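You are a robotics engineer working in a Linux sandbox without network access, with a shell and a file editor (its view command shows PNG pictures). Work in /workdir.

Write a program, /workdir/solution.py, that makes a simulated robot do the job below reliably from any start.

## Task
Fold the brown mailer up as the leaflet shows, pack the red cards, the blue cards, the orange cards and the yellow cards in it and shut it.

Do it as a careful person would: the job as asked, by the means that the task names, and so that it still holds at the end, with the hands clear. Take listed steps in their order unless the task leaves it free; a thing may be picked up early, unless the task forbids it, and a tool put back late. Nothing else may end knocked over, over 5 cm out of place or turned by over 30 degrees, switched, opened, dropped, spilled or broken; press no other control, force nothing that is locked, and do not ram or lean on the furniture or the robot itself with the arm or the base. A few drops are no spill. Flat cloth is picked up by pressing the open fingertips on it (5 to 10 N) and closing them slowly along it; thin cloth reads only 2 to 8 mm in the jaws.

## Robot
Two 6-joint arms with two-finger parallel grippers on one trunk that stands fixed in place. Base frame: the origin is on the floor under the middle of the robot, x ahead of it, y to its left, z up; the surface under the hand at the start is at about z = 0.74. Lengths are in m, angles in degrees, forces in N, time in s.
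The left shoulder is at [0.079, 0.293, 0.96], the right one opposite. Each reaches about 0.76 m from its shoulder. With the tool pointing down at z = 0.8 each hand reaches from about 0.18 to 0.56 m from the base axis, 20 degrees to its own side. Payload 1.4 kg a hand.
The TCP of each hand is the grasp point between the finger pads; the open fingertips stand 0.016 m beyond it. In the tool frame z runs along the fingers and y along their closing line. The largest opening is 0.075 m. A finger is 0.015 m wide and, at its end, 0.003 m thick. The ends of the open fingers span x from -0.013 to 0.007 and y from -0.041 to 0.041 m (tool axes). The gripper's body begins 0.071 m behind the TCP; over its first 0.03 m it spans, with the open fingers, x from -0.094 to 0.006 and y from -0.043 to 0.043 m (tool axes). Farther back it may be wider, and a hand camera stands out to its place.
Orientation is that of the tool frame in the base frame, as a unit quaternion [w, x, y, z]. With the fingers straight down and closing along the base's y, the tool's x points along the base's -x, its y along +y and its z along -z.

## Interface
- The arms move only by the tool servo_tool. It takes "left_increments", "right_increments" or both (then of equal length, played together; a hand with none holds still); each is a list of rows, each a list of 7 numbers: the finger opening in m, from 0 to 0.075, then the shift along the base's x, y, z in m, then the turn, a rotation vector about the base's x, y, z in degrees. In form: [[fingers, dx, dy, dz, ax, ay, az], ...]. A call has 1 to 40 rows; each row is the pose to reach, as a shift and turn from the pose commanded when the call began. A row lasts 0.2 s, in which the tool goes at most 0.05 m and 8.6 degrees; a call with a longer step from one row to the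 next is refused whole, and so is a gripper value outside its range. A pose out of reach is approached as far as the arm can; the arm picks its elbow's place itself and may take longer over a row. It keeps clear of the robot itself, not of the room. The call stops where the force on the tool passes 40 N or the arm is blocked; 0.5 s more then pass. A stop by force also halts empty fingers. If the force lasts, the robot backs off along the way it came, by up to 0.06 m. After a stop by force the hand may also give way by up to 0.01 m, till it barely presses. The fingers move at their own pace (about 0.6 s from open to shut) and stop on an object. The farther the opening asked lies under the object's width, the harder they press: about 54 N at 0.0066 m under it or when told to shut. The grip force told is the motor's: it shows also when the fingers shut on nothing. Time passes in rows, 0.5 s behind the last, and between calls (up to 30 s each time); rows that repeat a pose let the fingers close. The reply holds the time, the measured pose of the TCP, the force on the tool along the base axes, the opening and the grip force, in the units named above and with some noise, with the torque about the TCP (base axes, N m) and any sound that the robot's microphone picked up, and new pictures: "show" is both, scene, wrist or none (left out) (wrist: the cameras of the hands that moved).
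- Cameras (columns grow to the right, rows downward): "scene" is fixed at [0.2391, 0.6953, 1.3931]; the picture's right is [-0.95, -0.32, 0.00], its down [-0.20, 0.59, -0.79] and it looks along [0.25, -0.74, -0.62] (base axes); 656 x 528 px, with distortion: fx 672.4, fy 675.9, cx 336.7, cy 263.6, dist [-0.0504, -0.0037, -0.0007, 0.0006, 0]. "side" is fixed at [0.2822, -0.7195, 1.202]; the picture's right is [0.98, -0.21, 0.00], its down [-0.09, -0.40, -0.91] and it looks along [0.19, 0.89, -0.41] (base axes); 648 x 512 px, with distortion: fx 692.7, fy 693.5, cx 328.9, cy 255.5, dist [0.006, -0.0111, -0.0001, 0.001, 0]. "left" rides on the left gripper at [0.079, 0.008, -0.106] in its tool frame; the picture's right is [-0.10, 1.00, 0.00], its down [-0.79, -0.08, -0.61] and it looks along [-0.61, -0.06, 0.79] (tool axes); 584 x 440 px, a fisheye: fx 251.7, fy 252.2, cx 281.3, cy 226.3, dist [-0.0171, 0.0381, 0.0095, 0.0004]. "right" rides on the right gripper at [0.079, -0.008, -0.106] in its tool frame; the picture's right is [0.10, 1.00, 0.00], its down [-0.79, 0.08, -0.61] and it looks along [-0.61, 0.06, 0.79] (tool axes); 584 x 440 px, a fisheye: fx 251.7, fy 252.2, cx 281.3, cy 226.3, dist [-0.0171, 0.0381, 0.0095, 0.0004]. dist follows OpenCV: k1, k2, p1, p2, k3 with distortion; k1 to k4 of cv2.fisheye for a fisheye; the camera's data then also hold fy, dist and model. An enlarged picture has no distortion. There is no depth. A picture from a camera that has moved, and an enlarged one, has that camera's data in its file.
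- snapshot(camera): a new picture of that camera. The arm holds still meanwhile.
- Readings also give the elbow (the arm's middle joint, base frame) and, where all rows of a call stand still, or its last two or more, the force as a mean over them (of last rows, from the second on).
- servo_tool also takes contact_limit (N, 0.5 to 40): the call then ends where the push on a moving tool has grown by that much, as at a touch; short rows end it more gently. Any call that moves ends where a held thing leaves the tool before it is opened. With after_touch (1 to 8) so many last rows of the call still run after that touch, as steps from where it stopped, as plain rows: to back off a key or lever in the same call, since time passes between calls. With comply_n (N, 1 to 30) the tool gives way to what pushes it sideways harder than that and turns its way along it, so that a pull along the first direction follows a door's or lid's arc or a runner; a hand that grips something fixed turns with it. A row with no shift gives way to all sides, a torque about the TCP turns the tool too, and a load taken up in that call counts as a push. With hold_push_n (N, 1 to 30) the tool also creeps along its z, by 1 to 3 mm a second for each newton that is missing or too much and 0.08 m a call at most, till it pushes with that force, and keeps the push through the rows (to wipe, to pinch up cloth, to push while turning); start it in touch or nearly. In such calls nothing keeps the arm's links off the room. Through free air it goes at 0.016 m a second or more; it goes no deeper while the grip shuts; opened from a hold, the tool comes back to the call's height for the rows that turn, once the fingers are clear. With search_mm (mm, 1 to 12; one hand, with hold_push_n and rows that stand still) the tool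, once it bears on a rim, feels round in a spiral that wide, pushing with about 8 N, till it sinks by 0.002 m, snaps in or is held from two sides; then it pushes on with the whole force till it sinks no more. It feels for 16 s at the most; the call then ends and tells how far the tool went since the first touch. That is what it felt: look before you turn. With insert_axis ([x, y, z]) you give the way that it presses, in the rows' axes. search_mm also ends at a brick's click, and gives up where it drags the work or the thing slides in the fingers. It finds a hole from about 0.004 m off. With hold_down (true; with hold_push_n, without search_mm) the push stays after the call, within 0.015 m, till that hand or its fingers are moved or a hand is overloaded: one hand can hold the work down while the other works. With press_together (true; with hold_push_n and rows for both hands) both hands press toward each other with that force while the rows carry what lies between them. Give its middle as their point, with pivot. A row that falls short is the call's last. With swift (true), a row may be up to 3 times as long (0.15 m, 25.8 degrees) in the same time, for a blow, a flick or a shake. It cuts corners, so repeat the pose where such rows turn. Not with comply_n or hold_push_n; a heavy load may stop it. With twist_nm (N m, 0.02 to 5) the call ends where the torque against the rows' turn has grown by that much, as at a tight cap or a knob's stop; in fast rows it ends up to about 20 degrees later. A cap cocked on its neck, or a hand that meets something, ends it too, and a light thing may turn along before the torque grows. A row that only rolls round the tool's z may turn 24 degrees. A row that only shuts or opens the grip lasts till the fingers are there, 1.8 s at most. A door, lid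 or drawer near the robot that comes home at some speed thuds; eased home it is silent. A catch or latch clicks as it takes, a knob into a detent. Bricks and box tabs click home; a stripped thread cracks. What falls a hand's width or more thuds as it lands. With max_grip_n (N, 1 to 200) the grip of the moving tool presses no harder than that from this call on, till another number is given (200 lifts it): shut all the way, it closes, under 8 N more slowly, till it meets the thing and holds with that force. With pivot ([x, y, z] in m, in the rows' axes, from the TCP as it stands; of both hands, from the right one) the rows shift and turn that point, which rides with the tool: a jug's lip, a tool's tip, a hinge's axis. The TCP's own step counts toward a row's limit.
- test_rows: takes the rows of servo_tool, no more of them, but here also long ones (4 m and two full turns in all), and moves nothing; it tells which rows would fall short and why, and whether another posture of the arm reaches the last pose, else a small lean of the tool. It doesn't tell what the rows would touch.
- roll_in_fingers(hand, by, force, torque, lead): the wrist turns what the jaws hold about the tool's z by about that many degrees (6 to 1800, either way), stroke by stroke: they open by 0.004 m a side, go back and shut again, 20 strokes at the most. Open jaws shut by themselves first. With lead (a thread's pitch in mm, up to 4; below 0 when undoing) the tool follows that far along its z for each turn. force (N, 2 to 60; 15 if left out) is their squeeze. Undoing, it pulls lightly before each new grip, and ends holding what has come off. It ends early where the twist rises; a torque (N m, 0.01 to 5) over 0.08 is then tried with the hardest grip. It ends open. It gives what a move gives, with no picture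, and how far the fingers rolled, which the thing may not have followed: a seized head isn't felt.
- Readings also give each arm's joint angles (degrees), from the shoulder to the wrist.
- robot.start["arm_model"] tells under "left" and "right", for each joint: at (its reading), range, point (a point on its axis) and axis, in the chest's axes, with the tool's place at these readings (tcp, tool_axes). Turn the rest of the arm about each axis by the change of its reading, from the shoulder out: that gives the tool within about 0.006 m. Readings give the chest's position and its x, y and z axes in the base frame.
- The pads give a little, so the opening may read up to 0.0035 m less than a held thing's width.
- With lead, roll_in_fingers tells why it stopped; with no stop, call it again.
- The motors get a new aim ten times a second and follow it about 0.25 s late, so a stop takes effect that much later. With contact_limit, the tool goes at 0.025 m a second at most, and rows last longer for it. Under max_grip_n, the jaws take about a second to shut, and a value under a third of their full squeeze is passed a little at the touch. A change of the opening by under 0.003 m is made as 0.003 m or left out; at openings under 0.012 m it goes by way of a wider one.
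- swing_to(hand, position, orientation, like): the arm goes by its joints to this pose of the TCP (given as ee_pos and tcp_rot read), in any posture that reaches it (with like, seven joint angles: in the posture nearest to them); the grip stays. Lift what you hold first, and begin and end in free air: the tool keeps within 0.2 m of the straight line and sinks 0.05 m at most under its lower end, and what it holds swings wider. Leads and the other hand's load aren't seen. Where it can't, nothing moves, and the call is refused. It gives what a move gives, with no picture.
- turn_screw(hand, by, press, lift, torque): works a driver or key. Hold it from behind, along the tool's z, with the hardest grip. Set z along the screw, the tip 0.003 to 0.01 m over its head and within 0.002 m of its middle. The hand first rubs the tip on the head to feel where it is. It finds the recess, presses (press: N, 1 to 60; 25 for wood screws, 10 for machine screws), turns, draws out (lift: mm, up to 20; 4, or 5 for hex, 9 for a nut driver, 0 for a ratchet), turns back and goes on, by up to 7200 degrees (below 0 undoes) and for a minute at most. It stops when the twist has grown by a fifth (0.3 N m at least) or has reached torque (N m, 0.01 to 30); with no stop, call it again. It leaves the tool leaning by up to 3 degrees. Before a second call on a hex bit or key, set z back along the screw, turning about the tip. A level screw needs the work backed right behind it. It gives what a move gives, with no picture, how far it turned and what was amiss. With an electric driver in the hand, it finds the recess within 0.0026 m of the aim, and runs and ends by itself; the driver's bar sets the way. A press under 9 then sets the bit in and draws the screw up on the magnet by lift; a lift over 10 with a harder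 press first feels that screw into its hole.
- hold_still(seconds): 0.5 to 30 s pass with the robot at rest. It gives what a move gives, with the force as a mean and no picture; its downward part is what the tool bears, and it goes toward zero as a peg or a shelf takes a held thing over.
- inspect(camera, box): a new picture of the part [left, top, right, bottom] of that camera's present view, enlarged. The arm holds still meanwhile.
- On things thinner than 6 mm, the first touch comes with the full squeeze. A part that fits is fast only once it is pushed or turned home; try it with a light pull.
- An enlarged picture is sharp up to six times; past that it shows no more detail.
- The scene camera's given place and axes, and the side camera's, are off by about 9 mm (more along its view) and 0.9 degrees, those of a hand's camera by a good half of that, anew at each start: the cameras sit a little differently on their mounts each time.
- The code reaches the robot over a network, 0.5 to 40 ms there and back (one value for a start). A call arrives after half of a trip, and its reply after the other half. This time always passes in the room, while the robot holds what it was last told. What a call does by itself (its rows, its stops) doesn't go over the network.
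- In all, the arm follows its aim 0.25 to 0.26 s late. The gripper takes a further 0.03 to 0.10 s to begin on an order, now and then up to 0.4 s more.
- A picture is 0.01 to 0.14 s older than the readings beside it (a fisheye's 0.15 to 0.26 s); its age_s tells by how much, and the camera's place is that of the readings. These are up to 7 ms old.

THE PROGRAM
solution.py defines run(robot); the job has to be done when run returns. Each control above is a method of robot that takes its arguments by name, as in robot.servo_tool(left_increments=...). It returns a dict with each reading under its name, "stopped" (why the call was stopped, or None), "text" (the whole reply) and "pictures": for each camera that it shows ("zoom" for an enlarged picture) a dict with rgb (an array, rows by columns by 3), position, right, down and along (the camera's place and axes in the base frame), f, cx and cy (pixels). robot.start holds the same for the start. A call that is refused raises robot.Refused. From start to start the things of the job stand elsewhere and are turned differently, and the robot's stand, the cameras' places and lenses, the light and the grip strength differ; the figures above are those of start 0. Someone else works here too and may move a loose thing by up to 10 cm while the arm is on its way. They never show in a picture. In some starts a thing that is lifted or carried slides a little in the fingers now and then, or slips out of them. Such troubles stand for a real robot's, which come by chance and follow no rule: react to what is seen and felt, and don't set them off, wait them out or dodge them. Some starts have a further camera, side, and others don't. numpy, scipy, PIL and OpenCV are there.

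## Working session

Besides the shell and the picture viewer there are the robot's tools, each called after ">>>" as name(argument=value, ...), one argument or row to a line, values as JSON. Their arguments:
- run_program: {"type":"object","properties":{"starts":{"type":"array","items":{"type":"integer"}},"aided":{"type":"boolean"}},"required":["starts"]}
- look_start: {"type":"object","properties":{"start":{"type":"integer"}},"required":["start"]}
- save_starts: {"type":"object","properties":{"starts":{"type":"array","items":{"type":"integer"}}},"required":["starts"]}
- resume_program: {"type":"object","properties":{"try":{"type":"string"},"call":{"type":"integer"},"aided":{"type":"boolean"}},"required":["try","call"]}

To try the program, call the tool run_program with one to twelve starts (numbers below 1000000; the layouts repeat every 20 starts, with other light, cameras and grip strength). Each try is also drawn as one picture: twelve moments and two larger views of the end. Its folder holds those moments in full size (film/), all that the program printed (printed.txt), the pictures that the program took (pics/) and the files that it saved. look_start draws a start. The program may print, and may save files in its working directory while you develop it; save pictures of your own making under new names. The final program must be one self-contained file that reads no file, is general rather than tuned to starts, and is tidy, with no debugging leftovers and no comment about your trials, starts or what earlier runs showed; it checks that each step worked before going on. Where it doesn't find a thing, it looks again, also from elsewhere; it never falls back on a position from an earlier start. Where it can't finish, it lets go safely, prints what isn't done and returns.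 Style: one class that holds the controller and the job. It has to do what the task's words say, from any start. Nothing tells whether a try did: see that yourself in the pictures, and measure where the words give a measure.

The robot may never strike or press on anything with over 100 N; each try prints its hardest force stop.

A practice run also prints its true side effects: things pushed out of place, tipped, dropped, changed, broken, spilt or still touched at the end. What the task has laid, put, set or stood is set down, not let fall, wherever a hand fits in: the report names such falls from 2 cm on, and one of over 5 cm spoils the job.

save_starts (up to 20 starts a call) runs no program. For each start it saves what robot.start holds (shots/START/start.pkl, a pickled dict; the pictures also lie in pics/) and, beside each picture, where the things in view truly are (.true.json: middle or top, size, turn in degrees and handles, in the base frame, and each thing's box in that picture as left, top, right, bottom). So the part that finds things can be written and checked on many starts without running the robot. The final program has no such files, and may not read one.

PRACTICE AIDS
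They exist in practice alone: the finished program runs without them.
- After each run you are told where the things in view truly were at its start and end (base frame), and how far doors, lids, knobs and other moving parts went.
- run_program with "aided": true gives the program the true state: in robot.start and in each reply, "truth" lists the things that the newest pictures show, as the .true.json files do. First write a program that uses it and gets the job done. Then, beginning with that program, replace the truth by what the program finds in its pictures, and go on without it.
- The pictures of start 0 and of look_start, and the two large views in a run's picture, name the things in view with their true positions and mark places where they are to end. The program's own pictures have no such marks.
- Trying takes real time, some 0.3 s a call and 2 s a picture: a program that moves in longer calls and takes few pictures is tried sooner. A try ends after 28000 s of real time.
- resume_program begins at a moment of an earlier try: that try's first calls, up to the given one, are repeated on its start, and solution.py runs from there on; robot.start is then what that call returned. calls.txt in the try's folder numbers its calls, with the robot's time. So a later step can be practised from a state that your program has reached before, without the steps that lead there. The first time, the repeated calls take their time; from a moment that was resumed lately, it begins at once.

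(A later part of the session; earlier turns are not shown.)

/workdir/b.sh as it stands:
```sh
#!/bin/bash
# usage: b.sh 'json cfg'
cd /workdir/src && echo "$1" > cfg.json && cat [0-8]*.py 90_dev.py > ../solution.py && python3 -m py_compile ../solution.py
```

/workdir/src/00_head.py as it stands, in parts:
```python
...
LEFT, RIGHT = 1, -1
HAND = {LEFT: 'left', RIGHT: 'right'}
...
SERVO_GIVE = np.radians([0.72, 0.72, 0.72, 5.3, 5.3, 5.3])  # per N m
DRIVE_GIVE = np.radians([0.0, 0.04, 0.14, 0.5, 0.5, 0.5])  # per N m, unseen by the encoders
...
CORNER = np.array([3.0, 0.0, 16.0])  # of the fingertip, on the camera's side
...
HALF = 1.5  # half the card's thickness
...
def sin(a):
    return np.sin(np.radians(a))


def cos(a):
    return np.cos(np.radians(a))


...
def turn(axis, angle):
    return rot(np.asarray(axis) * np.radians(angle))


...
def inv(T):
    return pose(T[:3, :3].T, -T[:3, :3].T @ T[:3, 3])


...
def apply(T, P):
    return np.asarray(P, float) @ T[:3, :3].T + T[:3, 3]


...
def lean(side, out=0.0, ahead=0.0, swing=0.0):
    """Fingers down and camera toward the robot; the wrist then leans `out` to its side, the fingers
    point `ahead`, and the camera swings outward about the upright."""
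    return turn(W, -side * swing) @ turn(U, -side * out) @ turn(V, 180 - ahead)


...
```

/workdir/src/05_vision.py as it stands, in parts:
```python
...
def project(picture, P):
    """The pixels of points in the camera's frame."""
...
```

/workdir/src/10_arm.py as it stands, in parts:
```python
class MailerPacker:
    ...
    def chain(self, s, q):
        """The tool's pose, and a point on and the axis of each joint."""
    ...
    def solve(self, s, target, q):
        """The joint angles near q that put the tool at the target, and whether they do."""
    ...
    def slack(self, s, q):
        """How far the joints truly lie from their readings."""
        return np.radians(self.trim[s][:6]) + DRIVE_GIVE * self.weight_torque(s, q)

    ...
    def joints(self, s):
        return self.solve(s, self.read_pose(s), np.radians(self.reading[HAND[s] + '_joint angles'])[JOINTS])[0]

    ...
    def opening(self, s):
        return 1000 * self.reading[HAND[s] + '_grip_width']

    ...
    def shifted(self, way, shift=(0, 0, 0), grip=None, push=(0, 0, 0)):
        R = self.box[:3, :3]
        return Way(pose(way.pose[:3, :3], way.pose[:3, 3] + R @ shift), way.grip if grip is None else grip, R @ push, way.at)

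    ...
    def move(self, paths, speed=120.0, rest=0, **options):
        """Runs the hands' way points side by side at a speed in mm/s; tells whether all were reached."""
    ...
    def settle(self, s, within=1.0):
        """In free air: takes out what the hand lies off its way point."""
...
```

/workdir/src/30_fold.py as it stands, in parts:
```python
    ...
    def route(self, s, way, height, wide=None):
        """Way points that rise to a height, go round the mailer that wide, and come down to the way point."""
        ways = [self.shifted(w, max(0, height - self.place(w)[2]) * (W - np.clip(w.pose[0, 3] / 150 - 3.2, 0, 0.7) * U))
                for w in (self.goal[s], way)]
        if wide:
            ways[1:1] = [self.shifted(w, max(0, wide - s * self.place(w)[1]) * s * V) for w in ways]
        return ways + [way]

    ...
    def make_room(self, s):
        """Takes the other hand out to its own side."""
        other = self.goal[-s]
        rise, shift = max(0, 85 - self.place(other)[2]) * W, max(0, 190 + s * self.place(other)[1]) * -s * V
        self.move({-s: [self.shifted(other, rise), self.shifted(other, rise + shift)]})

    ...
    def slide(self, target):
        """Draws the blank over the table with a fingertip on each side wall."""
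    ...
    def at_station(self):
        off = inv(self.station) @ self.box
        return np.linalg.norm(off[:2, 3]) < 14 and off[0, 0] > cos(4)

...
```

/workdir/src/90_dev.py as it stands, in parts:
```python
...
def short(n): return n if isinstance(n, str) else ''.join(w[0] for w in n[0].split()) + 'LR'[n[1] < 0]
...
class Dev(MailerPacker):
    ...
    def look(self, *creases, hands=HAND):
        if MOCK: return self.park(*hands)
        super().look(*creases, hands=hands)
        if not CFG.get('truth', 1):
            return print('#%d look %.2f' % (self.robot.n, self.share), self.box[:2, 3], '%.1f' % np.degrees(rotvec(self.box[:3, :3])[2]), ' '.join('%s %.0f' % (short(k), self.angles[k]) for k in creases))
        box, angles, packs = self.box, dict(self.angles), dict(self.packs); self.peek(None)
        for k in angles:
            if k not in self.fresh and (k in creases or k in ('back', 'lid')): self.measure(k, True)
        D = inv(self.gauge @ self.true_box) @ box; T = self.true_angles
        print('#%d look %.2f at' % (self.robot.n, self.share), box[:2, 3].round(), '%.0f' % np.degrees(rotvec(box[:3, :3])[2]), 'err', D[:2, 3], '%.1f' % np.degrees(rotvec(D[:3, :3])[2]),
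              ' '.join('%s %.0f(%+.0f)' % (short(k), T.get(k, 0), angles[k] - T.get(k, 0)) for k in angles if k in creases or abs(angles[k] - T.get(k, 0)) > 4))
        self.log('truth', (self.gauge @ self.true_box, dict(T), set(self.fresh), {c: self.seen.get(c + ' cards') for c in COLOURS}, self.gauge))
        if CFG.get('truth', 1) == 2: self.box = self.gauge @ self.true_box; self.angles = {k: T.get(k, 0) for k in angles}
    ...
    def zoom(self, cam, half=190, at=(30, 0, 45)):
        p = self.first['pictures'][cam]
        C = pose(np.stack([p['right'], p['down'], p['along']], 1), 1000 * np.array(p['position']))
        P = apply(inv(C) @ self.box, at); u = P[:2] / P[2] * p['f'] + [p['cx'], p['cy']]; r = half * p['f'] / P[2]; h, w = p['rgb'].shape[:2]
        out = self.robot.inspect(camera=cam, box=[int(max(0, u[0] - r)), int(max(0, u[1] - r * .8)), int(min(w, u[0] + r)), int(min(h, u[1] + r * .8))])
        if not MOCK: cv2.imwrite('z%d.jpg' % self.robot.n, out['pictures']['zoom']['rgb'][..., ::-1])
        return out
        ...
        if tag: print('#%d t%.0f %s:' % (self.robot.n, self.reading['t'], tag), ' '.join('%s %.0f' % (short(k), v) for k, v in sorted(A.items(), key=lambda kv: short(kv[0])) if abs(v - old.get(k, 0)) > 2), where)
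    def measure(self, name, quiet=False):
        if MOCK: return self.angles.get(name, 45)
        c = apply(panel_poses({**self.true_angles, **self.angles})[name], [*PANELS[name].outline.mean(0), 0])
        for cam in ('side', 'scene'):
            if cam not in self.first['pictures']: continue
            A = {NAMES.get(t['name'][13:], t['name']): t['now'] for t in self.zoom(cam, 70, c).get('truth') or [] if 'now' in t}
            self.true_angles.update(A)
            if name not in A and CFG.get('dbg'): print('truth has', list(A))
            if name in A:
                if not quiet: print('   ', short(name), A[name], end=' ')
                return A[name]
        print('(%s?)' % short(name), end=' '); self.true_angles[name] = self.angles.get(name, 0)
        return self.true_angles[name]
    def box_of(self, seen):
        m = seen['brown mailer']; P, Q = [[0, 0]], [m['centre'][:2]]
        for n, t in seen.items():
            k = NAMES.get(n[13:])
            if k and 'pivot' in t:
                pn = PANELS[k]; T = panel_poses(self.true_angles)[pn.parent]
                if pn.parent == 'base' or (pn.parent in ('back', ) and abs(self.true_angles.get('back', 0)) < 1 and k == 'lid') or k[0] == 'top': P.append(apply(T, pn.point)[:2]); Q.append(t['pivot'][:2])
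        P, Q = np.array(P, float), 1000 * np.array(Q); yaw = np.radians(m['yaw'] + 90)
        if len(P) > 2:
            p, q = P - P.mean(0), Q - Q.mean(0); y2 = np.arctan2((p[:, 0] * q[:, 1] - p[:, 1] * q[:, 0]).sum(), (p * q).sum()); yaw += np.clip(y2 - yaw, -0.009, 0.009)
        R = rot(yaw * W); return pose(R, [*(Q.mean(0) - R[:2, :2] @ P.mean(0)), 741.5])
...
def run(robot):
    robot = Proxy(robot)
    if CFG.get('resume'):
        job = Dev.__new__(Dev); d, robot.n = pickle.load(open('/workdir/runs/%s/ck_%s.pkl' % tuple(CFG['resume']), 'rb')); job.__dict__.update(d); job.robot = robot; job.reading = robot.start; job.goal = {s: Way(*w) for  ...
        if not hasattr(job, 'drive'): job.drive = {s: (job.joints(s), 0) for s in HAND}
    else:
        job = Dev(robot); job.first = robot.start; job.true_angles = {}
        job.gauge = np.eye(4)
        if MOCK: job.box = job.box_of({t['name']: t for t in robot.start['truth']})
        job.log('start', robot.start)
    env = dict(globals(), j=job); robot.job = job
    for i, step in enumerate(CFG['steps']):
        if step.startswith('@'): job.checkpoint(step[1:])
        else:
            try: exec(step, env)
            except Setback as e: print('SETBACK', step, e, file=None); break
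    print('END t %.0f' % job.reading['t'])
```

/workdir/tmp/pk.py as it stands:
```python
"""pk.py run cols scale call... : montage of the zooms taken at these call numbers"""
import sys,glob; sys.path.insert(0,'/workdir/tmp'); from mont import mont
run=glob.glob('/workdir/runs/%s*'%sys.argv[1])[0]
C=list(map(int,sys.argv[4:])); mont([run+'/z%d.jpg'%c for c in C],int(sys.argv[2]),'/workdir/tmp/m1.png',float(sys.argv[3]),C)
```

```bash
cd /workdir && grep -v 'truth has' runs/074_start5/printed.txt | head -24 | cut -c1-170; grep -v 'truth has' runs/074_start3/printed.txt | sed -n 14,20p | cut -c1-170; python3 - <<'E'
p='src/90_dev.py'; t=open(p).read()
a=t.index("    def measure("); b=t.index("    def box_of(")
t=t[:a]+'''    def wrench(self, s, point):
        q = self.joints(s); T, P, A = self.chain(s, q)
        torque = (self.solve(s, self.aim[s], q)[0] - self.drive[s][1] - q) / SERVO_GIVE
        J = np.c_[np.cross(A, apply(T, point) - P) / 1000, A]; w = np.linalg.lstsq(J, torque, rcond=1e-3)[0]
        true = self.stand @ self.chain(s, q + self.slack(s, q) - DRIVE_GIVE * torque)[0]
        return self.box[:3, :3].T @ w[:3], self.box[:3, :3].T @ w[3:], inv(self.box) @ true, np.degrees(q)
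'''+t[b:]
t=t.replace('''        for k in angles:
            if k not in self.fresh and (k in creases or k in ('back', 'lid')): self.measure(k, True)
''','''        for k in angles:
            if k not in self.fresh: self.true_angles[k] = angles[k]
''')
t=t.replace("'%s %.0f(%+.0f)' % (short(k), T.get(k, 0), angles[k] - T.get(k, 0))","'%s %.0f' % (short(k), T.get(k, 0)) + '(%+.0f)' % (angles[k] - T.get(k, 0)) * (k in self.fresh)")
t=t.replace("try: exec(step, env)","try: exec(open('/workdir/src/' + step[1:]).read() if step[0] == '<' else step, env)")
open(p,'w').write(t)
E
```

```text
calibration [12, 12] 5.8
calibration [12, 12] 5.8
gauge [-6.7 -1.6  0. ] -0.4 near [275. -18.]
#58 look 0.86 at [290.   3.] 1 err [-0.   0.1] -0.0 
== checkpoint cal call 58
shift blue [ 448.9 -215.5] [ 488. -264.] 60.0
pick blue -1 22 [ 1.4 -0.8]
opening 44.8
opening 44.8
#78 look 0.87 at [289.   3.] 1 err [-0.2  0.1] -0.1 
shift red [415.  214.8] [496. 216.] -75.0
pick red 1 22 [-146.8 -622. ]
#87 look 0.87 at [290.   3.] 1 err [-0.1  0.1] -0.1 
shift red [415.2 215.1] [496. 216.] -75.0
pick red 1 22 [-151.3 -614. ]
#96 look 0.87 at [289.   3.] 1 err [-0.1 -0. ] -0.1 
shift red [415.6 215. ] [496. 216.] -75.0
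pick red 1 22 [ 1.1 -0.8]
opening 44.8
opening 44.8
#117 look 0.87 at [289.   3.] 1 err [-0.2  0. ] -0.0 
#127 look 0.85 at [275. -20.] -1 err [ 0.1 -0.1] 0.1 
== checkpoint arr call 127
pinch 60.2 20.4 3.2
opening 44.5
#98 look 0.85 at [289. -40.] -7 err [-0.3  0.2] -0.0 
#108 look 0.87 at [274. -49.] -2 err [-0.2 -0.1] -0.2 
== checkpoint arr call 108
pinch 62.4 28.6 3.4
(flap?) #123 look 0.85 at [278. -50.] -2 err [ 0.1 -0. ] -0.1 flap 0(+0)
pinch 61.7 20.2 -0.3
```

```bash
cd /workdir && cat > src/x1.txt <<'E'
self=j
def pinch(s, edge, inward, R, length, force, angle=32, ratio=0.6, share=5, pics=0):
    across, axis = V * np.sign(inward @ R[:, 1]), np.cross(W, inward)
    square = abs(inward @ R[:, 1])
    foot = edge + (length + 74 * square) / 2 * inward + HALF * W
    def reach(a):
        return foot - edge - length * ((1 - cos(a)) * inward + sin(a) * W) + HALF * W
    def at(a, grip, push=0.0, more=0):
        d = reach(a)
        roll = np.degrees(np.arctan2(-d[2], d @ inward)) + more
        span = 75 if grip == 75 else np.linalg.norm(d) / square
        way = self.way(foot, turn(axis, roll) @ R, grip, CORNER + across * span / 2, -push * W)
        return way._replace(at=CORNER + across * span / share)
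    def state(tag):
        F, M, T, q = j.wrench(s, CORNER); g = j.opening(s)
        o, i = apply(T, CORNER - across*g/2), apply(T, CORNER + across*g/2)
        print(tag, '%.1f' % g, 'F', F, 'M', 10 * M, 'out', o, 'in', i, q.round().astype(int)[2:5])
        if pics: j.zoom('scene', 60, edge + 30 * inward + 10 * W); print(j.robot.n, end=' ')
    self.move({s: self.route(s, self.shifted(at(0, 75), 10 * W), 75)}); state('air')
    self.move({s: [at(0, 75), at(0, 75, force)]}, speed=50, rest=1); state('land')
    self.move({s: at(0, 20, force)}, speed=400, rest=7, max_grip_n=ratio * force); state('shut')
    for a in np.linspace(0, angle, 4)[1:]:
        self.move({s: at(a, 20, force, 5)}, speed=50); state('%d' % a)
    self.move({s: self.goal[s]._replace(grip=75)}, speed=400, rest=3, max_grip_n=200)
    loose = self.shifted(self.goal[s])
    self.move({s: [loose, self.shifted(loose, 12 * W - 6 * inward), self.shifted(at(8, 75), 40 * W - 8 * inward)]}, speed=80)
    j.look('flap')
j.make_room(RIGHT)
pinch(RIGHT, np.array([298, -45, 0]), -U, lean(RIGHT, 0, 38, 75), 51.4, 24, 36, pics=1)
pinch(RIGHT, np.array([298, -45, 0]), -U, lean(RIGHT, 0, 38, 90), 51.4, 24, 36, pics=1)
E
./b.sh '{"truth":1,"resume":["074_start5","arr"],"steps":["<x1.txt"]}'
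```

```text
(no output)
```

>>> resume_program(
  try="074_start5",
  call=127,
  aided=true,
)

```text
start 5: the program ran to its end; ended at 202 s after 41 calls; force stops 0; side effects: none; picture: runs/075_start5/film.png
truly, at the start (base frame, m): brown mailer middle [0.296, 0.005, 0.741], turned -88.0 degrees; red cards middle [0.421, 0.218, 0.749], turned 1.0 degrees; brown mailer inside top [0.3, 0.005, 0.743], turned -88.0 degrees; blue cards middle [0.458, -0.214, 0.749], turned -128.0 degrees; orange cards middle [0.586, 0.201, 0.749], turned 42.0 degrees; yellow cards middle [0.581, -0.212, 0.749], turned 127.0 degrees; pink ticket roll middle [0.31, -0.432, 0.755], turned -15.0 degrees; pink ticket roll middle [0.238, -0.433, 0.755], turned -65.0 degrees; pink ticket roll middle [0.372, -0.388, 0.755], turned 10.0 degrees; pink ticket roll middle [0.306, -0.358, 0.755], turned -40.0 degrees; pink ticket roll middle [0.234, -0.36, 0.755], turned -90.0 degrees; peg stand middle [0.497, -0.39, 0.767], turned -90.0 degrees; brown mailer left inner wall middle [0.291, 0.192, 0.741], turned to 0.0 degrees (shut 90.0, open 0.0); brown mailer right inner wall middle [0.301, -0.182, 0.741], turned to 0.0 degrees (shut 90.0, open 0.0); brown mailer left wall top middle [0.292, 0.16, 0.741], turned to 0.0 degrees (shut 90.0, open 0.0); brown mailer right wall top middle [0.3, -0.15, 0.741], turned to 0.0 degrees (shut 90.0, open 0.0)
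truly, at the end (base frame, m): brown mailer middle [0.268, -0.017, 0.742], turned -92.0 degrees; red cards middle [0.5, 0.22, 0.749], turned 16.0 degrees; brown mailer inside top [0.272, -0.017, 0.743], turned -92.0 degrees; blue cards middle [0.496, -0.261, 0.749], turned -30.0 degrees; orange cards middle [0.586, 0.201, 0.749], turned 42.0 degrees; yellow cards middle [0.581, -0.212, 0.749], turned 127.0 degrees; brown mailer right inner wall middle [0.261, -0.203, 0.742], turned to -0.0 degrees (shut 90.0, open 0.0); brown mailer right wall top middle [0.262, -0.171, 0.742], turned to 0.2 degrees (shut 90.0, open 0.0); brown mailer right outer wall middle [0.263, -0.139, 0.742], turned to -0.0 degrees (shut 90.0, open 0.0); brown mailer left inner wall middle [0.276, 0.17, 0.742], turned to -0.0 degrees (shut 90.0, open 0.0); brown mailer left wall top middle [0.275, 0.138, 0.742], turned to 0.2 degrees (shut 90.0, open 0.0); brown mailer left outer wall middle [0.273, 0.106, 0.742], turned to -0.0 degrees (shut 90.0, open 0.0); brown mailer right back ear middle [0.355, -0.139, 0.742], turned to 0.1 degrees (shut 90.0, open 0.0); brown mailer right front ear middle [0.172, -0.131, 0.742], turned to 0.1 degrees (shut 90.0, open 0.0); brown mailer left back ear middle [0.365, 0.098, 0.742], turned to 0.0 degrees (shut 90.0, open 0.0); brown mailer left front ear middle [0.182, 0.106, 0.742], turned to 0.0 degrees (shut 90.0, open 0.0)
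truly, parts that move: brown mailer left inner wall turns from 90 (shut) to 0 (open) degrees: 0 at the start, 0 to 0 on the way, -0 at the end; brown mailer right inner wall turns from 90 (shut) to 0 (open) degrees: 0 at the start, 0 to 0 on the way, -0 at the end; brown mailer left wall top turns from 90 (shut) to 0 (open) degrees: 0 at the start, 0 to 0.2 on the way, 0.2 at the end; brown mailer right wall top turns from 90 (shut) to 0 (open) degrees: 0 at the start, 0 to 0.2 on the way, 0.2 at the end; brown mailer left outer wall turns from 90 (shut) to 0 (open) degrees: 0 at the start, 0 to 0 on the way, -0 at the end; brown mailer left back ear turns from 90 (shut) to 0 (open) degrees: 0 at the start, 0 to 0 on the way, 0 at the end; brown mailer left lid wing turns from 90 (shut) to 0 (open) degrees: 0 at the start, 0 to 0 on the way, 0 at the end; brown mailer back wall turns from 90 (shut) to 0 (open) degrees: -0 at the start, -0 to -0 on the way, -0 at the end
air 75.0 F [-1.2  0.2 -0.5] M [ 0.5 -2.4 -1.2] out [312.5 -65.2  11.2] in [240.1 -45.7  14. ] [68 30 59]
130 land 74.8 F [  1.3   1.  -24.9] M [-2.4 -1.5 -1.3] out [312.8 -64.8   2. ] in [240.3 -46.4   3.8] [70 29 60]
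132 shut 60.5 F [  6.    1.5 -24.7] M [-6.4 11.   6.9] out [301.1 -61.1   2.5] in [242.9 -45.    4.2] [72 27 61]
134 12 36.4 F [  3.8   1.3 -25.1] M [-7.2  4.2  4.7] out [279.7 -56.   12.6] in [245.3 -46.    6.3] [96  2 64]
136 24 22.4 F [  1.9  -0.1 -25.7] M [-2.1 -1.9  0.9] out [266.1 -50.6  15.6] in [245.8 -44.8   8.1] [108 -14  67]
138 36 18.5 F [  1.2   0.  -24.6] M [-2.4 -1.1 -1. ] out [261.3 -50.   18.4] in [246.  -45.5   9.1] [118 -32  71]
140 NOTE 141 ['stopped in row 4 (right hand): the arm was blocked (hand on something outside); the commanded pose is now the measured one']
#148 look 0.83 at [276. -21.] -1 err [-0.2  0.1] -0.1 flap -0
air 75.0 F [-147.1  -36.    -5.5] M [ 121.  -369.1 -190.5] out [301.4 -45.2   5.6] in [226.8 -46.   13.3] [45 56 55]
150 land 74.2 F [-267.   -64.8  -27. ] M [ 201.2 -672.8 -332.9] out [303.8 -43.2   2.2] in [230.  -45.3   9.9] [42 59 56]
152 shut 34.2 F [-216.8  -56.4  -21.3] M [ 176.5 -542.5 -249.8] out [302.3 -41.5   2.6] in [268.1 -42.3   2.9] [47 51 57]
154 12 20.4 F [-70.  -22.3 -15.7] M [  61.6 -165.4  -63.3] out [290.5 -40.8   6.1] in [270.6 -40.6   1.9] [79 21 61]
156 24 19.9 F [-53.5 -20.2 -12.5] M [  45.6 -112.2  -34.2] out [289.7 -40.2  11.2] in [271.2 -39.8   3.8] [94  3 65]
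158 NOTE 159 ['stopped in row 2 (right hand): the arm was blocked (hand on something outside); the commanded pose is now the measured one']
36 20.7 F [ 3.   0.8 -1.1] M [-0.7  4.2  1.9] out [288.7 -40.5  24.1] in [271.7 -40.1  12.4] [106 -19  69]
160 #168 look 0.77 at [262. -18.] -3 err [ 0.2 -0.2] -0.1 flap -0
END t 200
```

```bash
cd /workdir && python3 tmp/pk.py 075_start5 2 0.9 130 132 134 136
```

```text
(no output)
```

View /workdir/tmp/m1.png

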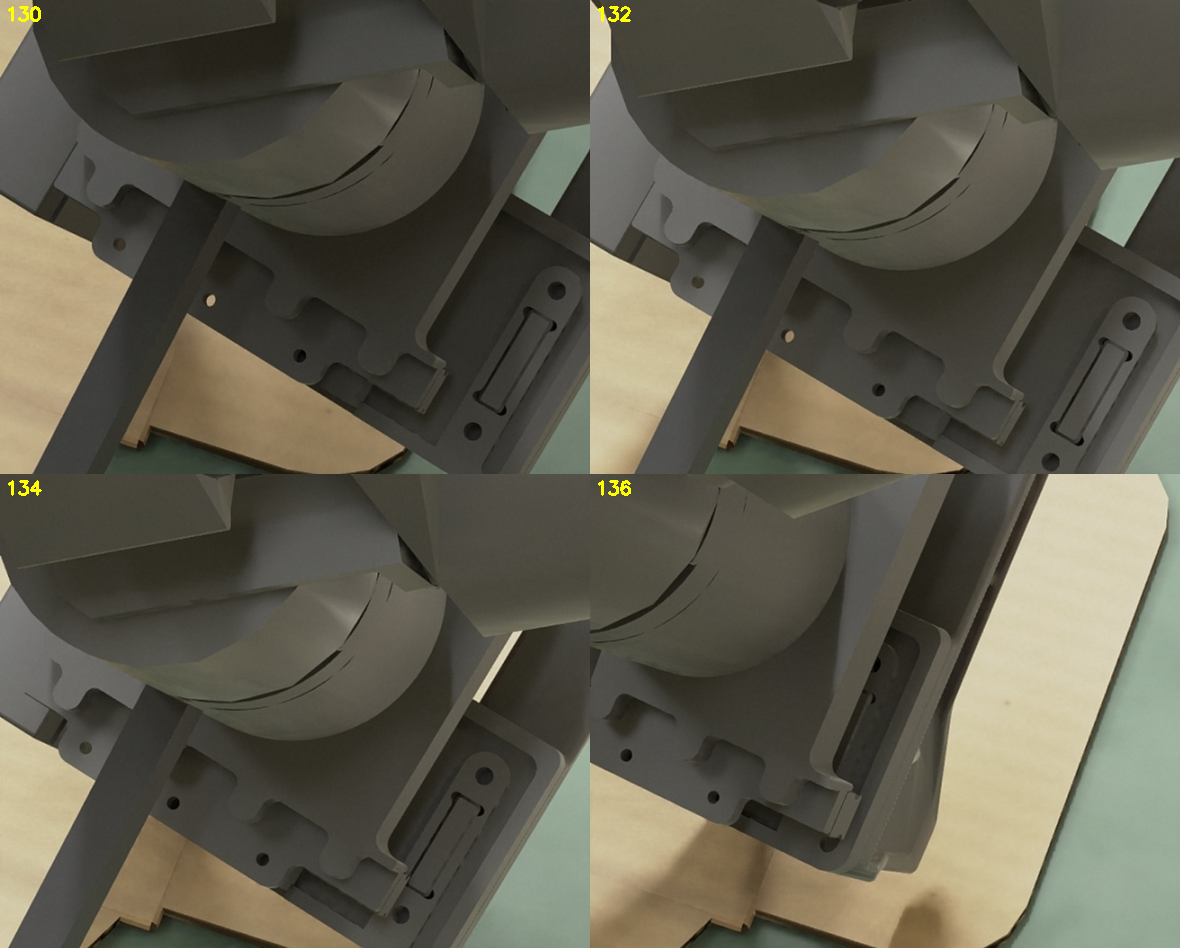

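```bash
cd /workdir && cat > src/x1.txt <<'E'
self=j
def pinch(s, edge, inward, R, length, force, angle=14, ratio=0.6, share=0.2, more=5, more0=0):
    across, axis = V * np.sign(inward @ R[:, 1]), np.cross(W, inward)
    line = R @ across; square = line @ inward
    foot = edge + (length / square + 74) / 2 * line + HALF * W
    def at(a, grip, push=0.0, more=more0):
        d = foot - edge - length * ((1 - cos(a)) * inward + sin(a) * W) + HALF * W
        roll = np.degrees(np.arctan2(-d[2], d @ inward)) + more
        span = 75 if grip == 75 else np.linalg.norm(d)
        way = self.way(foot, turn(axis, roll) @ R, grip, CORNER + across * span / 2, -push * W)
        return way._replace(at=CORNER + across * span * share)
    out = []
    def state():
        F, M, T, q = j.wrench(s, CORNER); g = j.opening(s)
        o, i = apply(T, CORNER - across*g/2), apply(T, CORNER + across*g/2)
        out.append('%.1f dz %.1f Fx %.0f' % (g, o[2] - i[2], F @ inward)); return q.round().astype(int)[2:5]
    self.move({s: self.route(s, self.shifted(at(0, 75), 10 * W), 40)}); self.settle(s)
    self.move({s: [at(0, 75), at(0, 75, force)]}, speed=50, rest=1); q = state()
    self.move({s: at(0, 20, force)}, speed=400, rest=7, max_grip_n=ratio * force); state()
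    self.move({s: [at(angle / 2, 20, force, more / 2), at(angle, 20, force, more)]}, speed=50, rest=1); state()
    self.move({s: self.goal[s]._replace(grip=75)}, speed=400, rest=3, max_grip_n=200)
    loose = self.shifted(self.goal[s])
    self.move({s: [loose, self.shifted(loose, 12 * W - 6 * inward), self.shifted(loose, 30 * W - 8 * inward)]}, speed=80)
    print(' | '.join(out), q, end=' ')
    j.look('flap')
j.make_room(RIGHT); s=RIGHT
for swing, ahead, kw in ((55,33,{}),(55,33,dict(share=0)),(55,33,dict(more0=-2)),(55,33,dict(ratio=.45)),(55,25,dict(share=0,ratio=.5)),(45,30,{}),(75,38,dict(share=0,more0=-2)),(65,35,dict(share=0))):
    k = 90 - swing; e = np.array([278 + 20 * cos(k), s * (57 + 20 * sin(k)), 0]); print(swing, ahead, kw, end=' ')
    pinch(s, e, -U, lean(s, 0, ahead, swing), e[0] - 246.6, 24, **kw)
    if not j.at_station(): j.slide(j.station)
E
./b.sh '{"truth":0,"resume":["074_start5","arr"],"steps":["<x1.txt"]}'
```

```text
(no output)
```

>>> resume_program(
  try="074_start5",
  call=127,
  aided=true,
)

```text
start 5: the program ran to its end; ended at 350 s after 116 calls; force stops 0; side effects: none; picture: runs/076_start5/film.png
truly, at the start (base frame, m): brown mailer middle [0.296, 0.005, 0.741], turned -88.0 degrees; red cards middle [0.421, 0.218, 0.749], turned 1.0 degrees; brown mailer inside top [0.3, 0.005, 0.743], turned -88.0 degrees; blue cards middle [0.458, -0.214, 0.749], turned -128.0 degrees; orange cards middle [0.586, 0.201, 0.749], turned 42.0 degrees; yellow cards middle [0.581, -0.212, 0.749], turned 127.0 degrees; pink ticket roll middle [0.31, -0.432, 0.755], turned -15.0 degrees; pink ticket roll middle [0.238, -0.433, 0.755], turned -65.0 degrees; pink ticket roll middle [0.372, -0.388, 0.755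], turned 10.0 degrees; pink ticket roll middle [0.306, -0.358, 0.755], turned -40.0 degrees; pink ticket roll middle [0.234, -0.36, 0.755], turned -90.0 degrees; peg stand middle [0.497, -0.39, 0.767], turned -90.0 degrees; brown mailer left inner wall middle [0.291, 0.192, 0.741], turned to 0.0 degrees (shut 90.0, open 0.0); brown mailer right inner wall middle [0.301, -0.182, 0.741], turned to 0.0 degrees (shut 90.0, open 0.0); brown mailer left wall top middle [0.292, 0.16, 0.741], turned to 0.0 degrees (shut 90.0, open 0.0); brown mailer right wall top middle [0.3, -0.15, 0.741], turned to 0.0 degrees (shut 90.0, open 0.0)
truly, at the end (base frame, m): brown mailer middle [0.28, -0.016, 0.742], turned -89.0 degrees; red cards middle [0.5, 0.22, 0.749], turned 16.0 degrees; brown mailer inside top [0.284, -0.016, 0.743], turned -89.0 degrees; blue cards middle [0.496, -0.261, 0.749], turned -30.0 degrees; orange cards middle [0.586, 0.201, 0.749], turned 42.0 degrees; yellow cards middle [0.581, -0.212, 0.749], turned 127.0 degrees; brown mailer left inner wall middle [0.277, 0.171, 0.742], turned to -0.0 degrees (shut 90.0, open 0.0); brown mailer left wall top middle [0.278, 0.139, 0.742], turned to 0.2 degrees (shut 90.0, open 0.0); brown mailer right inner wall middle [0.282, -0.203, 0.742], turned to -0.0 degrees (shut 90.0, open 0.0); brown mailer right wall top middle [0.282, -0.171, 0.742], turned to 0.2 degrees (shut 90.0, open 0.0); brown mailer left outer wall middle [0.278, 0.106, 0.742], turned to -0.0 degrees (shut 90.0, open 0.0); brown mailer right outer wall middle [0.281, -0.139, 0.742], turned to -0.0 degrees (shut 90.0, open 0.0); brown mailer left back ear middle [0.37, 0.104, 0.742], turned to 0.0 degrees (shut 90.0, open 0.0); brown mailer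 right back ear middle [0.373, -0.133, 0.742], turned to 0.0 degrees (shut 90.0, open 0.0); brown mailer left front ear middle [0.187, 0.101, 0.742], turned to 0.0 degrees (shut 90.0, open 0.0); brown mailer right front ear middle [0.189, -0.136, 0.742], turned to 0.0 degrees (shut 90.0, open 0.0)
truly, parts that move: brown mailer left inner wall turns from 90 (shut) to 0 (open) degrees: 0 at the start, 0 to 0 on the way, -0 at the end; brown mailer right inner wall turns from 90 (shut) to 0 (open) degrees: 0 at the start, 0 to 0 on the way, -0 at the end; brown mailer left wall top turns from 90 (shut) to 0 (open) degrees: 0 at the start, 0 to 0.2 on the way, 0.2 at the end; brown mailer right wall top turns from 90 (shut) to 0 (open) degrees: 0 at the start, 0 to 0.2 on the way, 0.2 at the end; brown mailer right outer wall turns from 90 (shut) to 0 (open) degrees: -0 at the start, -0 to -0 on the way, -0 at the end; brown mailer left outer wall turns from 90 (shut) to 0 (open) degrees: -0 at the start, -0 to -0 on the way, -0 at the end; brown mailer right back ear turns from 90 (shut) to 0 (open) degrees: 0 at the start, 0 to 0 on the way, 0 at the end; brown mailer right front ear turns from 90 (shut) to 0 (open) degrees: 0 at the start, 0 to 0 on the way, 0 at the end
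55 33 {} 74.8 dz -1.8 Fx -0 | 62.7 dz -1.9 Fx -2 | 42.8 dz 7.9 Fx -7 [75 22 74] #141 look 0.85 [277.4 -21.5] -0.5 flap -0
55 33 {'share': 0} 74.8 dz -1.9 Fx -5 | 64.4 dz -1.9 Fx -7 | 42.8 dz 6.4 Fx -5 [74 23 73] #154 look 0.86 [281.5 -21.7] -0.4 flap -0
55 33 {'more0': -2} 74.2 dz -2.3 Fx 2 | 63.0 dz -1.9 Fx -11 | 42.6 dz 7.7 Fx -6 [68 29 74] #167 look 0.84 [285.9 -22.3] -0.5 flap -0
55 33 {'ratio': 0.45} 74.5 dz -1.9 Fx 3 | 65.8 dz -1.9 Fx -2 | 46.8 dz 7.8 Fx -1 [70 25 73] #178 look 0.85 [288.3 -23.3] -0.5 flap 0
#186 look 0.85 [275.7 -17.4] 0.2 
55 25 {'share': 0, 'ratio': 0.5} 74.8 dz -1.9 Fx -2 | 65.8 dz -1.9 Fx 1 | 21.6 dz 2.9 Fx -4 [57 39 78] #199 look 0.86 [278.9 -18.8] 0.2 flap -0
45 30 {} 74.8 dz -2.2 Fx 0 | 66.6 dz -2.1 Fx -0 | 40.0 dz 5.4 Fx -3 [69 27 80] #212 look 0.87 [281.5 -19.5] 0.3 flap 0
75 38 {'share': 0, 'more0': -2} 74.5 dz -4.1 Fx 2 | 57.1 dz -1.9 Fx -10 | 35.6 dz 8.0 Fx -1 [60 37 59] #222 look 0.85 [286.1 -19.4] 0.4 flap 0
65 35 {'share': 0} 74.2 dz -1.8 Fx 7 | 58.8 dz -1.9 Fx 5 | 40.3 dz 7.6 Fx -2 [66 30 67] #235 look 0.86 [289.  -20.3] 0.6 flap -0
#243 look 0.85 [272.9 -17.8] 0.3 
END t 350
```

```bash
cd /workdir && python3 - <<'E'
p='src/90_dev.py'; t=open(p).read()
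t=t.replace("    def wrench(",'''    def tips(self, s, point=(0, 0, 8), r=95):
        p = self.first['pictures'][HAND[s]]; u = project(p, apply(inv(self.mount[s]), point))
        out = self.robot.inspect(camera=HAND[s], box=[int(u[0] - r), int(u[1] - r * .6), int(u[0] + r), int(u[1] + r * .6)])
        cv2.imwrite('z%d.jpg' % self.robot.n, out['pictures']['zoom']['rgb'][..., ::-1]); return self.robot.n
    def wrench(''')
open(p,'w').write(t)
p='src/x1.txt'; t=open(p).read()
t=t.replace("out.append('%.1f dz %.1f Fx %.0f' % (g, o[2] - i[2], F @ inward))","out.append('#%d %.1f dz %.1f Fx %.0f' % (j.tips(s), g, o[2] - i[2], F @ inward))")
t=t.replace("    self.move({s: [at(angle / 2, 20, force, more / 2), at(angle, 20, force, more)]}, speed=50, rest=1); state()\n","    for a in (3, 6, 10): self.move({s: at(a, 20, force, 0)}, speed=50); state()\n")
a=t.index("for swing")
t=t[:a]+'''k=35; e = np.array([278 + 20 * cos(k), s * (57 + 20 * sin(k)), 0])
pinch(s, e, -U, lean(s, 0, 33, 55), e[0] - 246.6, 24, ratio=.5)
pinch(s, np.array([200, s * 130, 0]), -s * V, lean(s, 0, 33), 48, 20)
'''
open(p,'w').write(t)
E
./b.sh '{"truth":0,"resume":["074_start5","arr"],"steps":["<x1.txt"]}'
```

```text
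(no output)
```

>>> resume_program(
  try="074_start5",
  call=127,
)

```text
start 5: the program ran to its end; ended at 200 s after 38 calls; force stops 0; side effects: none; picture: runs/077_start5/film.png
truly, at the start (base frame, m): brown mailer middle [0.296, 0.005, 0.741], turned -88.0 degrees; red cards middle [0.421, 0.218, 0.749], turned 1.0 degrees; brown mailer inside top [0.3, 0.005, 0.743], turned -88.0 degrees; blue cards middle [0.458, -0.214, 0.749], turned -128.0 degrees; orange cards middle [0.586, 0.201, 0.749], turned 42.0 degrees; yellow cards middle [0.581, -0.212, 0.749], turned 127.0 degrees; pink ticket roll middle [0.31, -0.432, 0.755], turned -15.0 degrees; pink ticket roll middle [0.238, -0.433, 0.755], turned -65.0 degrees; pink ticket roll middle [0.372, -0.388, 0.755], turned 10.0 degrees; pink ticket roll middle [0.306, -0.358, 0.755], turned -40.0 degrees; pink ticket roll middle [0.234, -0.36, 0.755], turned -90.0 degrees; peg stand middle [0.497, -0.39, 0.767], turned -90.0 degrees; brown mailer left inner wall middle [0.291, 0.192, 0.741], turned to 0.0 degrees (shut 90.0, open 0.0); brown mailer right inner wall middle [0.301, -0.182, 0.741], turned to 0.0 degrees (shut 90.0, open 0.0); brown mailer left wall top middle [0.292, 0.16, 0.741], turned to 0.0 degrees (shut 90.0, open 0.0); brown mailer right wall top middle [0.3, -0.15, 0.741], turned to 0.0 degrees (shut 90.0, open 0.0)
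truly, at the end (base frame, m): brown mailer middle [0.285, -0.021, 0.742], turned -90.0 degrees; red cards middle [0.5, 0.22, 0.749], turned 16.0 degrees; brown mailer inside top [0.289, -0.021, 0.743], turned -90.0 degrees; blue cards middle [0.496, -0.261, 0.749], turned -30.0 degrees; orange cards middle [0.586, 0.201, 0.749], turned 42.0 degrees; yellow cards middle [0.581, -0.212, 0.749], turned 127.0 degrees; brown mailer right wall top middle [0.285, -0.176, 0.742], turned to 0.2 degrees (shut 90.0, open 0.0); brown mailer right inner wall middle [0.285, -0.207, 0.742], turned to -0.0 degrees (shut 90.0, open 0.0); brown mailer left inner wall middle [0.286, 0.166, 0.742], turned to -0.0 degrees (shut 90.0, open 0.0); brown mailer left wall top middle [0.286, 0.134, 0.742], turned to 0.2 degrees (shut 90.0, open 0.0); brown mailer right outer wall middle [0.285, -0.143, 0.742], turned to 0.0 degrees (shut 90.0, open 0.0); brown mailer left outer wall middle [0.285, 0.102, 0.742], turned to -0.0 degrees (shut 90.0, open 0.0); brown mailer right front ear middle [0.193, -0.139, 0.742], turned to 0.0 degrees (shut 90.0, open 0.0); brown mailer right back ear middle [0.377, -0.139, 0.742], turned to 0.1 degrees (shut 90.0, open 0.0); brown mailer left front ear middle [0.194, 0.098, 0.742], turned to 0.0 degrees (shut 90.0, open 0.0); brown mailer left back ear middle [0.377, 0.098, 0.742], turned to 0.0 degrees (shut 90.0, open 0.0)
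truly, parts that move: brown mailer left inner wall turns from 90 (shut) to 0 (open) degrees: 0 at the start, 0 to 0 on the way, -0 at the end; brown mailer right inner wall turns from 90 (shut) to 0 (open) degrees: 0 at the start, 0 to 0 on the way, -0 at the end; brown mailer left wall top turns from 90 (shut) to 0 (open) degrees: 0 at the start, 0 to 0.2 on the way, 0.2 at the end; brown mailer right wall top turns from 90 (shut) to 0 (open) degrees: 0 at the start, 0 to 0.2 on the way, 0.2 at the end; brown mailer right outer wall turns from 90 (shut) to 0 (open) degrees: -0 at the start, -0 to -0 on the way, 0 at the end; brown mailer left outer wall turns from 90 (shut) to 0 (open) degrees: -0 at the start, -0 to -0 on the way, -0 at the end; brown mailer right back ear turns from 90 (shut) to 0 (open) degrees: 0 at the start, 0 to 0.1 on the way, 0.1 at the end; brown mailer right front ear turns from 90 (shut) to 0 (open) degrees: 0 at the start, 0 to 0 on the way, 0 at the end
#134 74.8 dz -1.7 Fx -3 | #136 63.6 dz -1.9 Fx 1 | #138 61.3 dz -0.0 Fx -6 | #140 61.0 dz 1.8 Fx 2 | #142 60.8 dz 4.5 Fx 0 [75 22 74] #148 look 0.86 [277.3 -20.9] -0.5 flap 0
#151 74.8 dz -2.7 Fx -2 | #153 60.5 dz -2.6 Fx -1 | #155 60.5 dz -0.8 Fx -2 | #157 60.5 dz 1.6 Fx 0 | #159 60.2 dz 4.8 Fx 1 [112  -2 103] #165 look 0.85 [278.4 -22.1] -0.5 flap 0
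END t 200
```

```bash
cd /workdir && python3 tmp/pk.py 077_start5 3 0.8 134 136 138 142 153 159
```

```text
(no output)
```

View /workdir/tmp/m1.png

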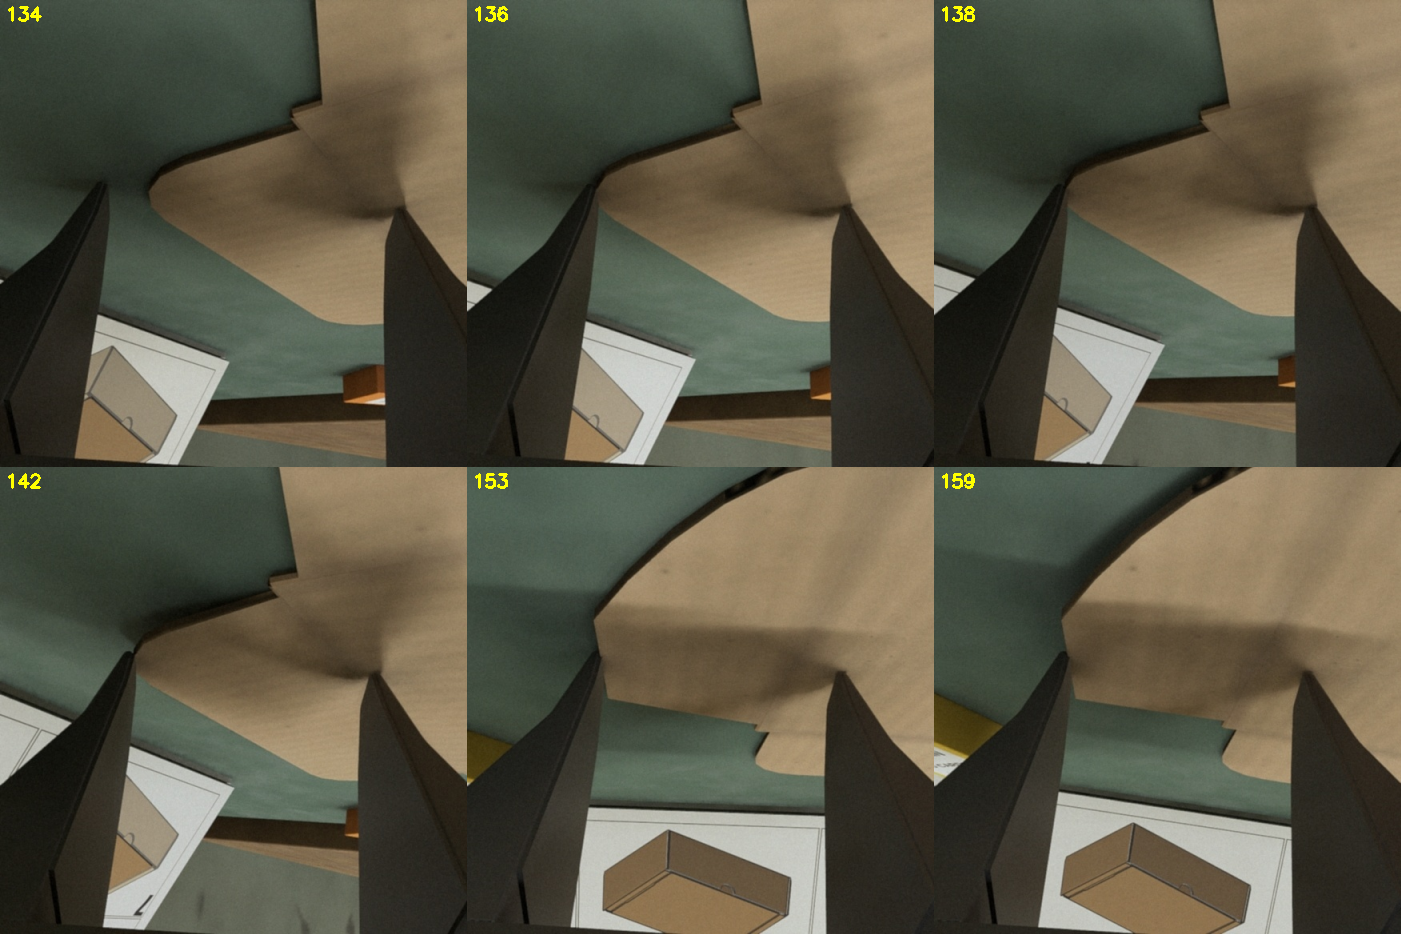

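```bash
cd /workdir && python3 - <<'E'
p='src/x1.txt'; t=open(p).read()
t=t.replace("out.append('#%d %.1f dz %.1f Fx %.0f' % (j.tips(s), g, o[2] - i[2], F @ inward))","out.append('%.1f dz %.1f' % (g, o[2] - i[2]))")
t=t.replace("    for a in (3, 6, 10): self.move({s: at(a, 20, force, 0)}, speed=50); state()\n","    self.move({s: [at(a, 20, force, more * a / angle) for a in np.linspace(0, angle, 3)[1:]]}, speed=speed, rest=1); state()\n")
t=t.replace("more0=0):","more0=0, speed=16):")
a=t.index("k=35")
t=t[:a]+'''for swing, ahead, kw in ((55,33,dict(speed=16)),(55,33,dict(speed=16,more=0)),(55,33,dict(speed=10,ratio=.5)),(55,33,dict(speed=25,more=0)),(75,38,dict(speed=16)),(45,33,dict(speed=16,ratio=.5)),(55,36,dict(speed=12,angle=36,ratio=.5))):
    k = 90 - swing; e = np.array([278 + 20 * cos(k), s * (57 + 20 * sin(k)), 0]); print(swing, ahead, kw, end=' ')
    pinch(s, e, -U, lean(s, 0, ahead, swing), e[0] - 246.6, 24, **kw)
    if not j.at_station(): j.slide(j.station)
'''
open(p,'w').write(t)
E
```

```text
(no output)
```

>>> resume_program(
  try="074_start5",
  call=127,
)

```text
start 5: the program ran to its end; ended at 329 s after 99 calls; force stops 0; side effects: none; picture: runs/078_start5/film.png
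truly, at the start (base frame, m): brown mailer middle [0.296, 0.005, 0.741], turned -88.0 degrees; red cards middle [0.421, 0.218, 0.749], turned 1.0 degrees; brown mailer inside top [0.3, 0.005, 0.743], turned -88.0 degrees; blue cards middle [0.458, -0.214, 0.749], turned -128.0 degrees; orange cards middle [0.586, 0.201, 0.749], turned 42.0 degrees; yellow cards middle [0.581, -0.212, 0.749], turned 127.0 degrees; pink ticket roll middle [0.31, -0.432, 0.755], turned -15.0 degrees; pink ticket roll middle [0.238, -0.433, 0.755], turned -65.0 degrees; pink ticket roll middle [0.372, -0.388, 0.755], turned 10.0 degrees; pink ticket roll middle [0.306, -0.358, 0.755], turned -40.0 degrees; pink ticket roll middle [0.234, -0.36, 0.755], turned -90.0 degrees; peg stand middle [0.497, -0.39, 0.767], turned -90.0 degrees; brown mailer left inner wall middle [0.291, 0.192, 0.741], turned to 0.0 degrees (shut 90.0, open 0.0); brown mailer right inner wall middle [0.301, -0.182, 0.741], turned to 0.0 degrees (shut 90.0, open 0.0); brown mailer left wall top middle [0.292, 0.16, 0.741], turned to 0.0 degrees (shut 90.0, open 0.0); brown mailer right wall top middle [0.3, -0.15, 0.741], turned to 0.0 degrees (shut 90.0, open 0.0)
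truly, at the end (base frame, m): brown mailer middle [0.282, -0.017, 0.742], turned -90.0 degrees; red cards middle [0.5, 0.22, 0.749], turned 16.0 degrees; brown mailer inside top [0.286, -0.017, 0.743], turned -90.0 degrees; blue cards middle [0.496, -0.261, 0.749], turned -30.0 degrees; orange cards middle [0.586, 0.201, 0.749], turned 42.0 degrees; yellow cards middle [0.581, -0.212, 0.749], turned 127.0 degrees; brown mailer right inner wall middle [0.281, -0.204, 0.742], turned to -0.0 degrees (shut 90.0, open 0.0); brown mailer right wall top middle [0.282, -0.172, 0.742], turned to 0.2 degrees (shut 90.0, open 0.0); brown mailer right outer wall middle [0.282, -0.14, 0.742], turned to 0.0 degrees (shut 90.0, open 0.0); brown mailer left inner wall middle [0.283, 0.17, 0.742], turned to -0.0 degrees (shut 90.0, open 0.0); brown mailer left wall top middle [0.283, 0.138, 0.742], turned to 0.2 degrees (shut 90.0, open 0.0); brown mailer right front ear middle [0.19, -0.135, 0.742], turned to 0.0 degrees (shut 90.0, open 0.0); brown mailer left outer wall middle [0.283, 0.105, 0.742], turned to 0.0 degrees (shut 90.0, open 0.0); brown mailer right back ear middle [0.373, -0.136, 0.742], turned to 0.0 degrees (shut 90.0, open 0.0); brown mailer left front ear middle [0.191, 0.102, 0.742], turned to 0.0 degrees (shut 90.0, open 0.0); brown mailer left back ear middle [0.374, 0.101, 0.742], turned to 0.0 degrees (shut 90.0, open 0.0)
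truly, parts that move: brown mailer left inner wall turns from 90 (shut) to 0 (open) degrees: 0 at the start, 0 to 0 on the way, -0 at the end; brown mailer right inner wall turns from 90 (shut) to 0 (open) degrees: 0 at the start, 0 to 0 on the way, -0 at the end; brown mailer left wall top turns from 90 (shut) to 0 (open) degrees: 0 at the start, 0 to 0.2 on the way, 0.2 at the end; brown mailer right wall top turns from 90 (shut) to 0 (open) degrees: 0 at the start, 0 to 0.2 on the way, 0.2 at the end; brown mailer right outer wall turns from 90 (shut) to 0 (open) degrees: -0 at the start, -0 to -0 on the way, 0 at the end; brown mailer left outer wall turns from 90 (shut) to 0 (open) degrees: -0 at the start, -0 to -0 on the way, 0 at the end; brown mailer right back ear turns from 90 (shut) to 0 (open) degrees: 0 at the start, 0 to 0 on the way, 0 at the end; brown mailer right front ear turns from 90 (shut) to 0 (open) degrees: 0 at the start, 0 to 0 on the way, 0 at the end
55 33 {'speed': 16} 74.8 dz -1.7 | 63.6 dz -1.8 | 62.7 dz 11.7 [75 22 74] #141 look 0.86 [277.2 -21.1] -0.5 flap 1
55 33 {'speed': 16, 'more': 0} 74.5 dz -2.1 | 65.8 dz -1.9 | 65.0 dz 7.3 [73 24 74] #153 look 0.86 [280.1 -21.4] -0.4 flap 2
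55 33 {'speed': 10, 'ratio': 0.5} 74.8 dz -1.9 | 65.5 dz -1.9 | 63.3 dz 11.4 [73 24 73] #166 look 0.86 [282.7 -21.5] -0.3 flap 4
55 33 {'speed': 25, 'more': 0} 74.8 dz -1.8 | 63.3 dz -1.9 | 62.7 dz 7.8 [72 24 73] #179 look 0.85 [285.4 -22.4] -0.4 flap 4
75 38 {'speed': 16} 74.5 dz -1.9 | 61.3 dz -1.8 | 29.7 dz 5.8 [65 33 61] #192 look 0.86 [288.6 -23.4] -0.3 flap 4
#200 look 0.85 [273.7 -17.4] -0.1 
45 33 {'speed': 16, 'ratio': 0.5} 74.8 dz -1.9 | 67.8 dz -1.8 | 65.8 dz 9.9 [77 19 79] #213 look 0.85 [276. -18.] -0.1 flap 4
55 36 {'speed': 12, 'angle': 36, 'ratio': 0.5} NOTE 220 ['stopped in row 27 (right hand): the arm was blocked (hand on something outside); the commanded pose is now the measured one']
74.8 dz -1.9 | 61.6 dz -1.8 | 21.6 dz 9.6 [79 17 72] #226 look 0.83 [275.5 -18.6] -0.6 flap 5
END t 329
```

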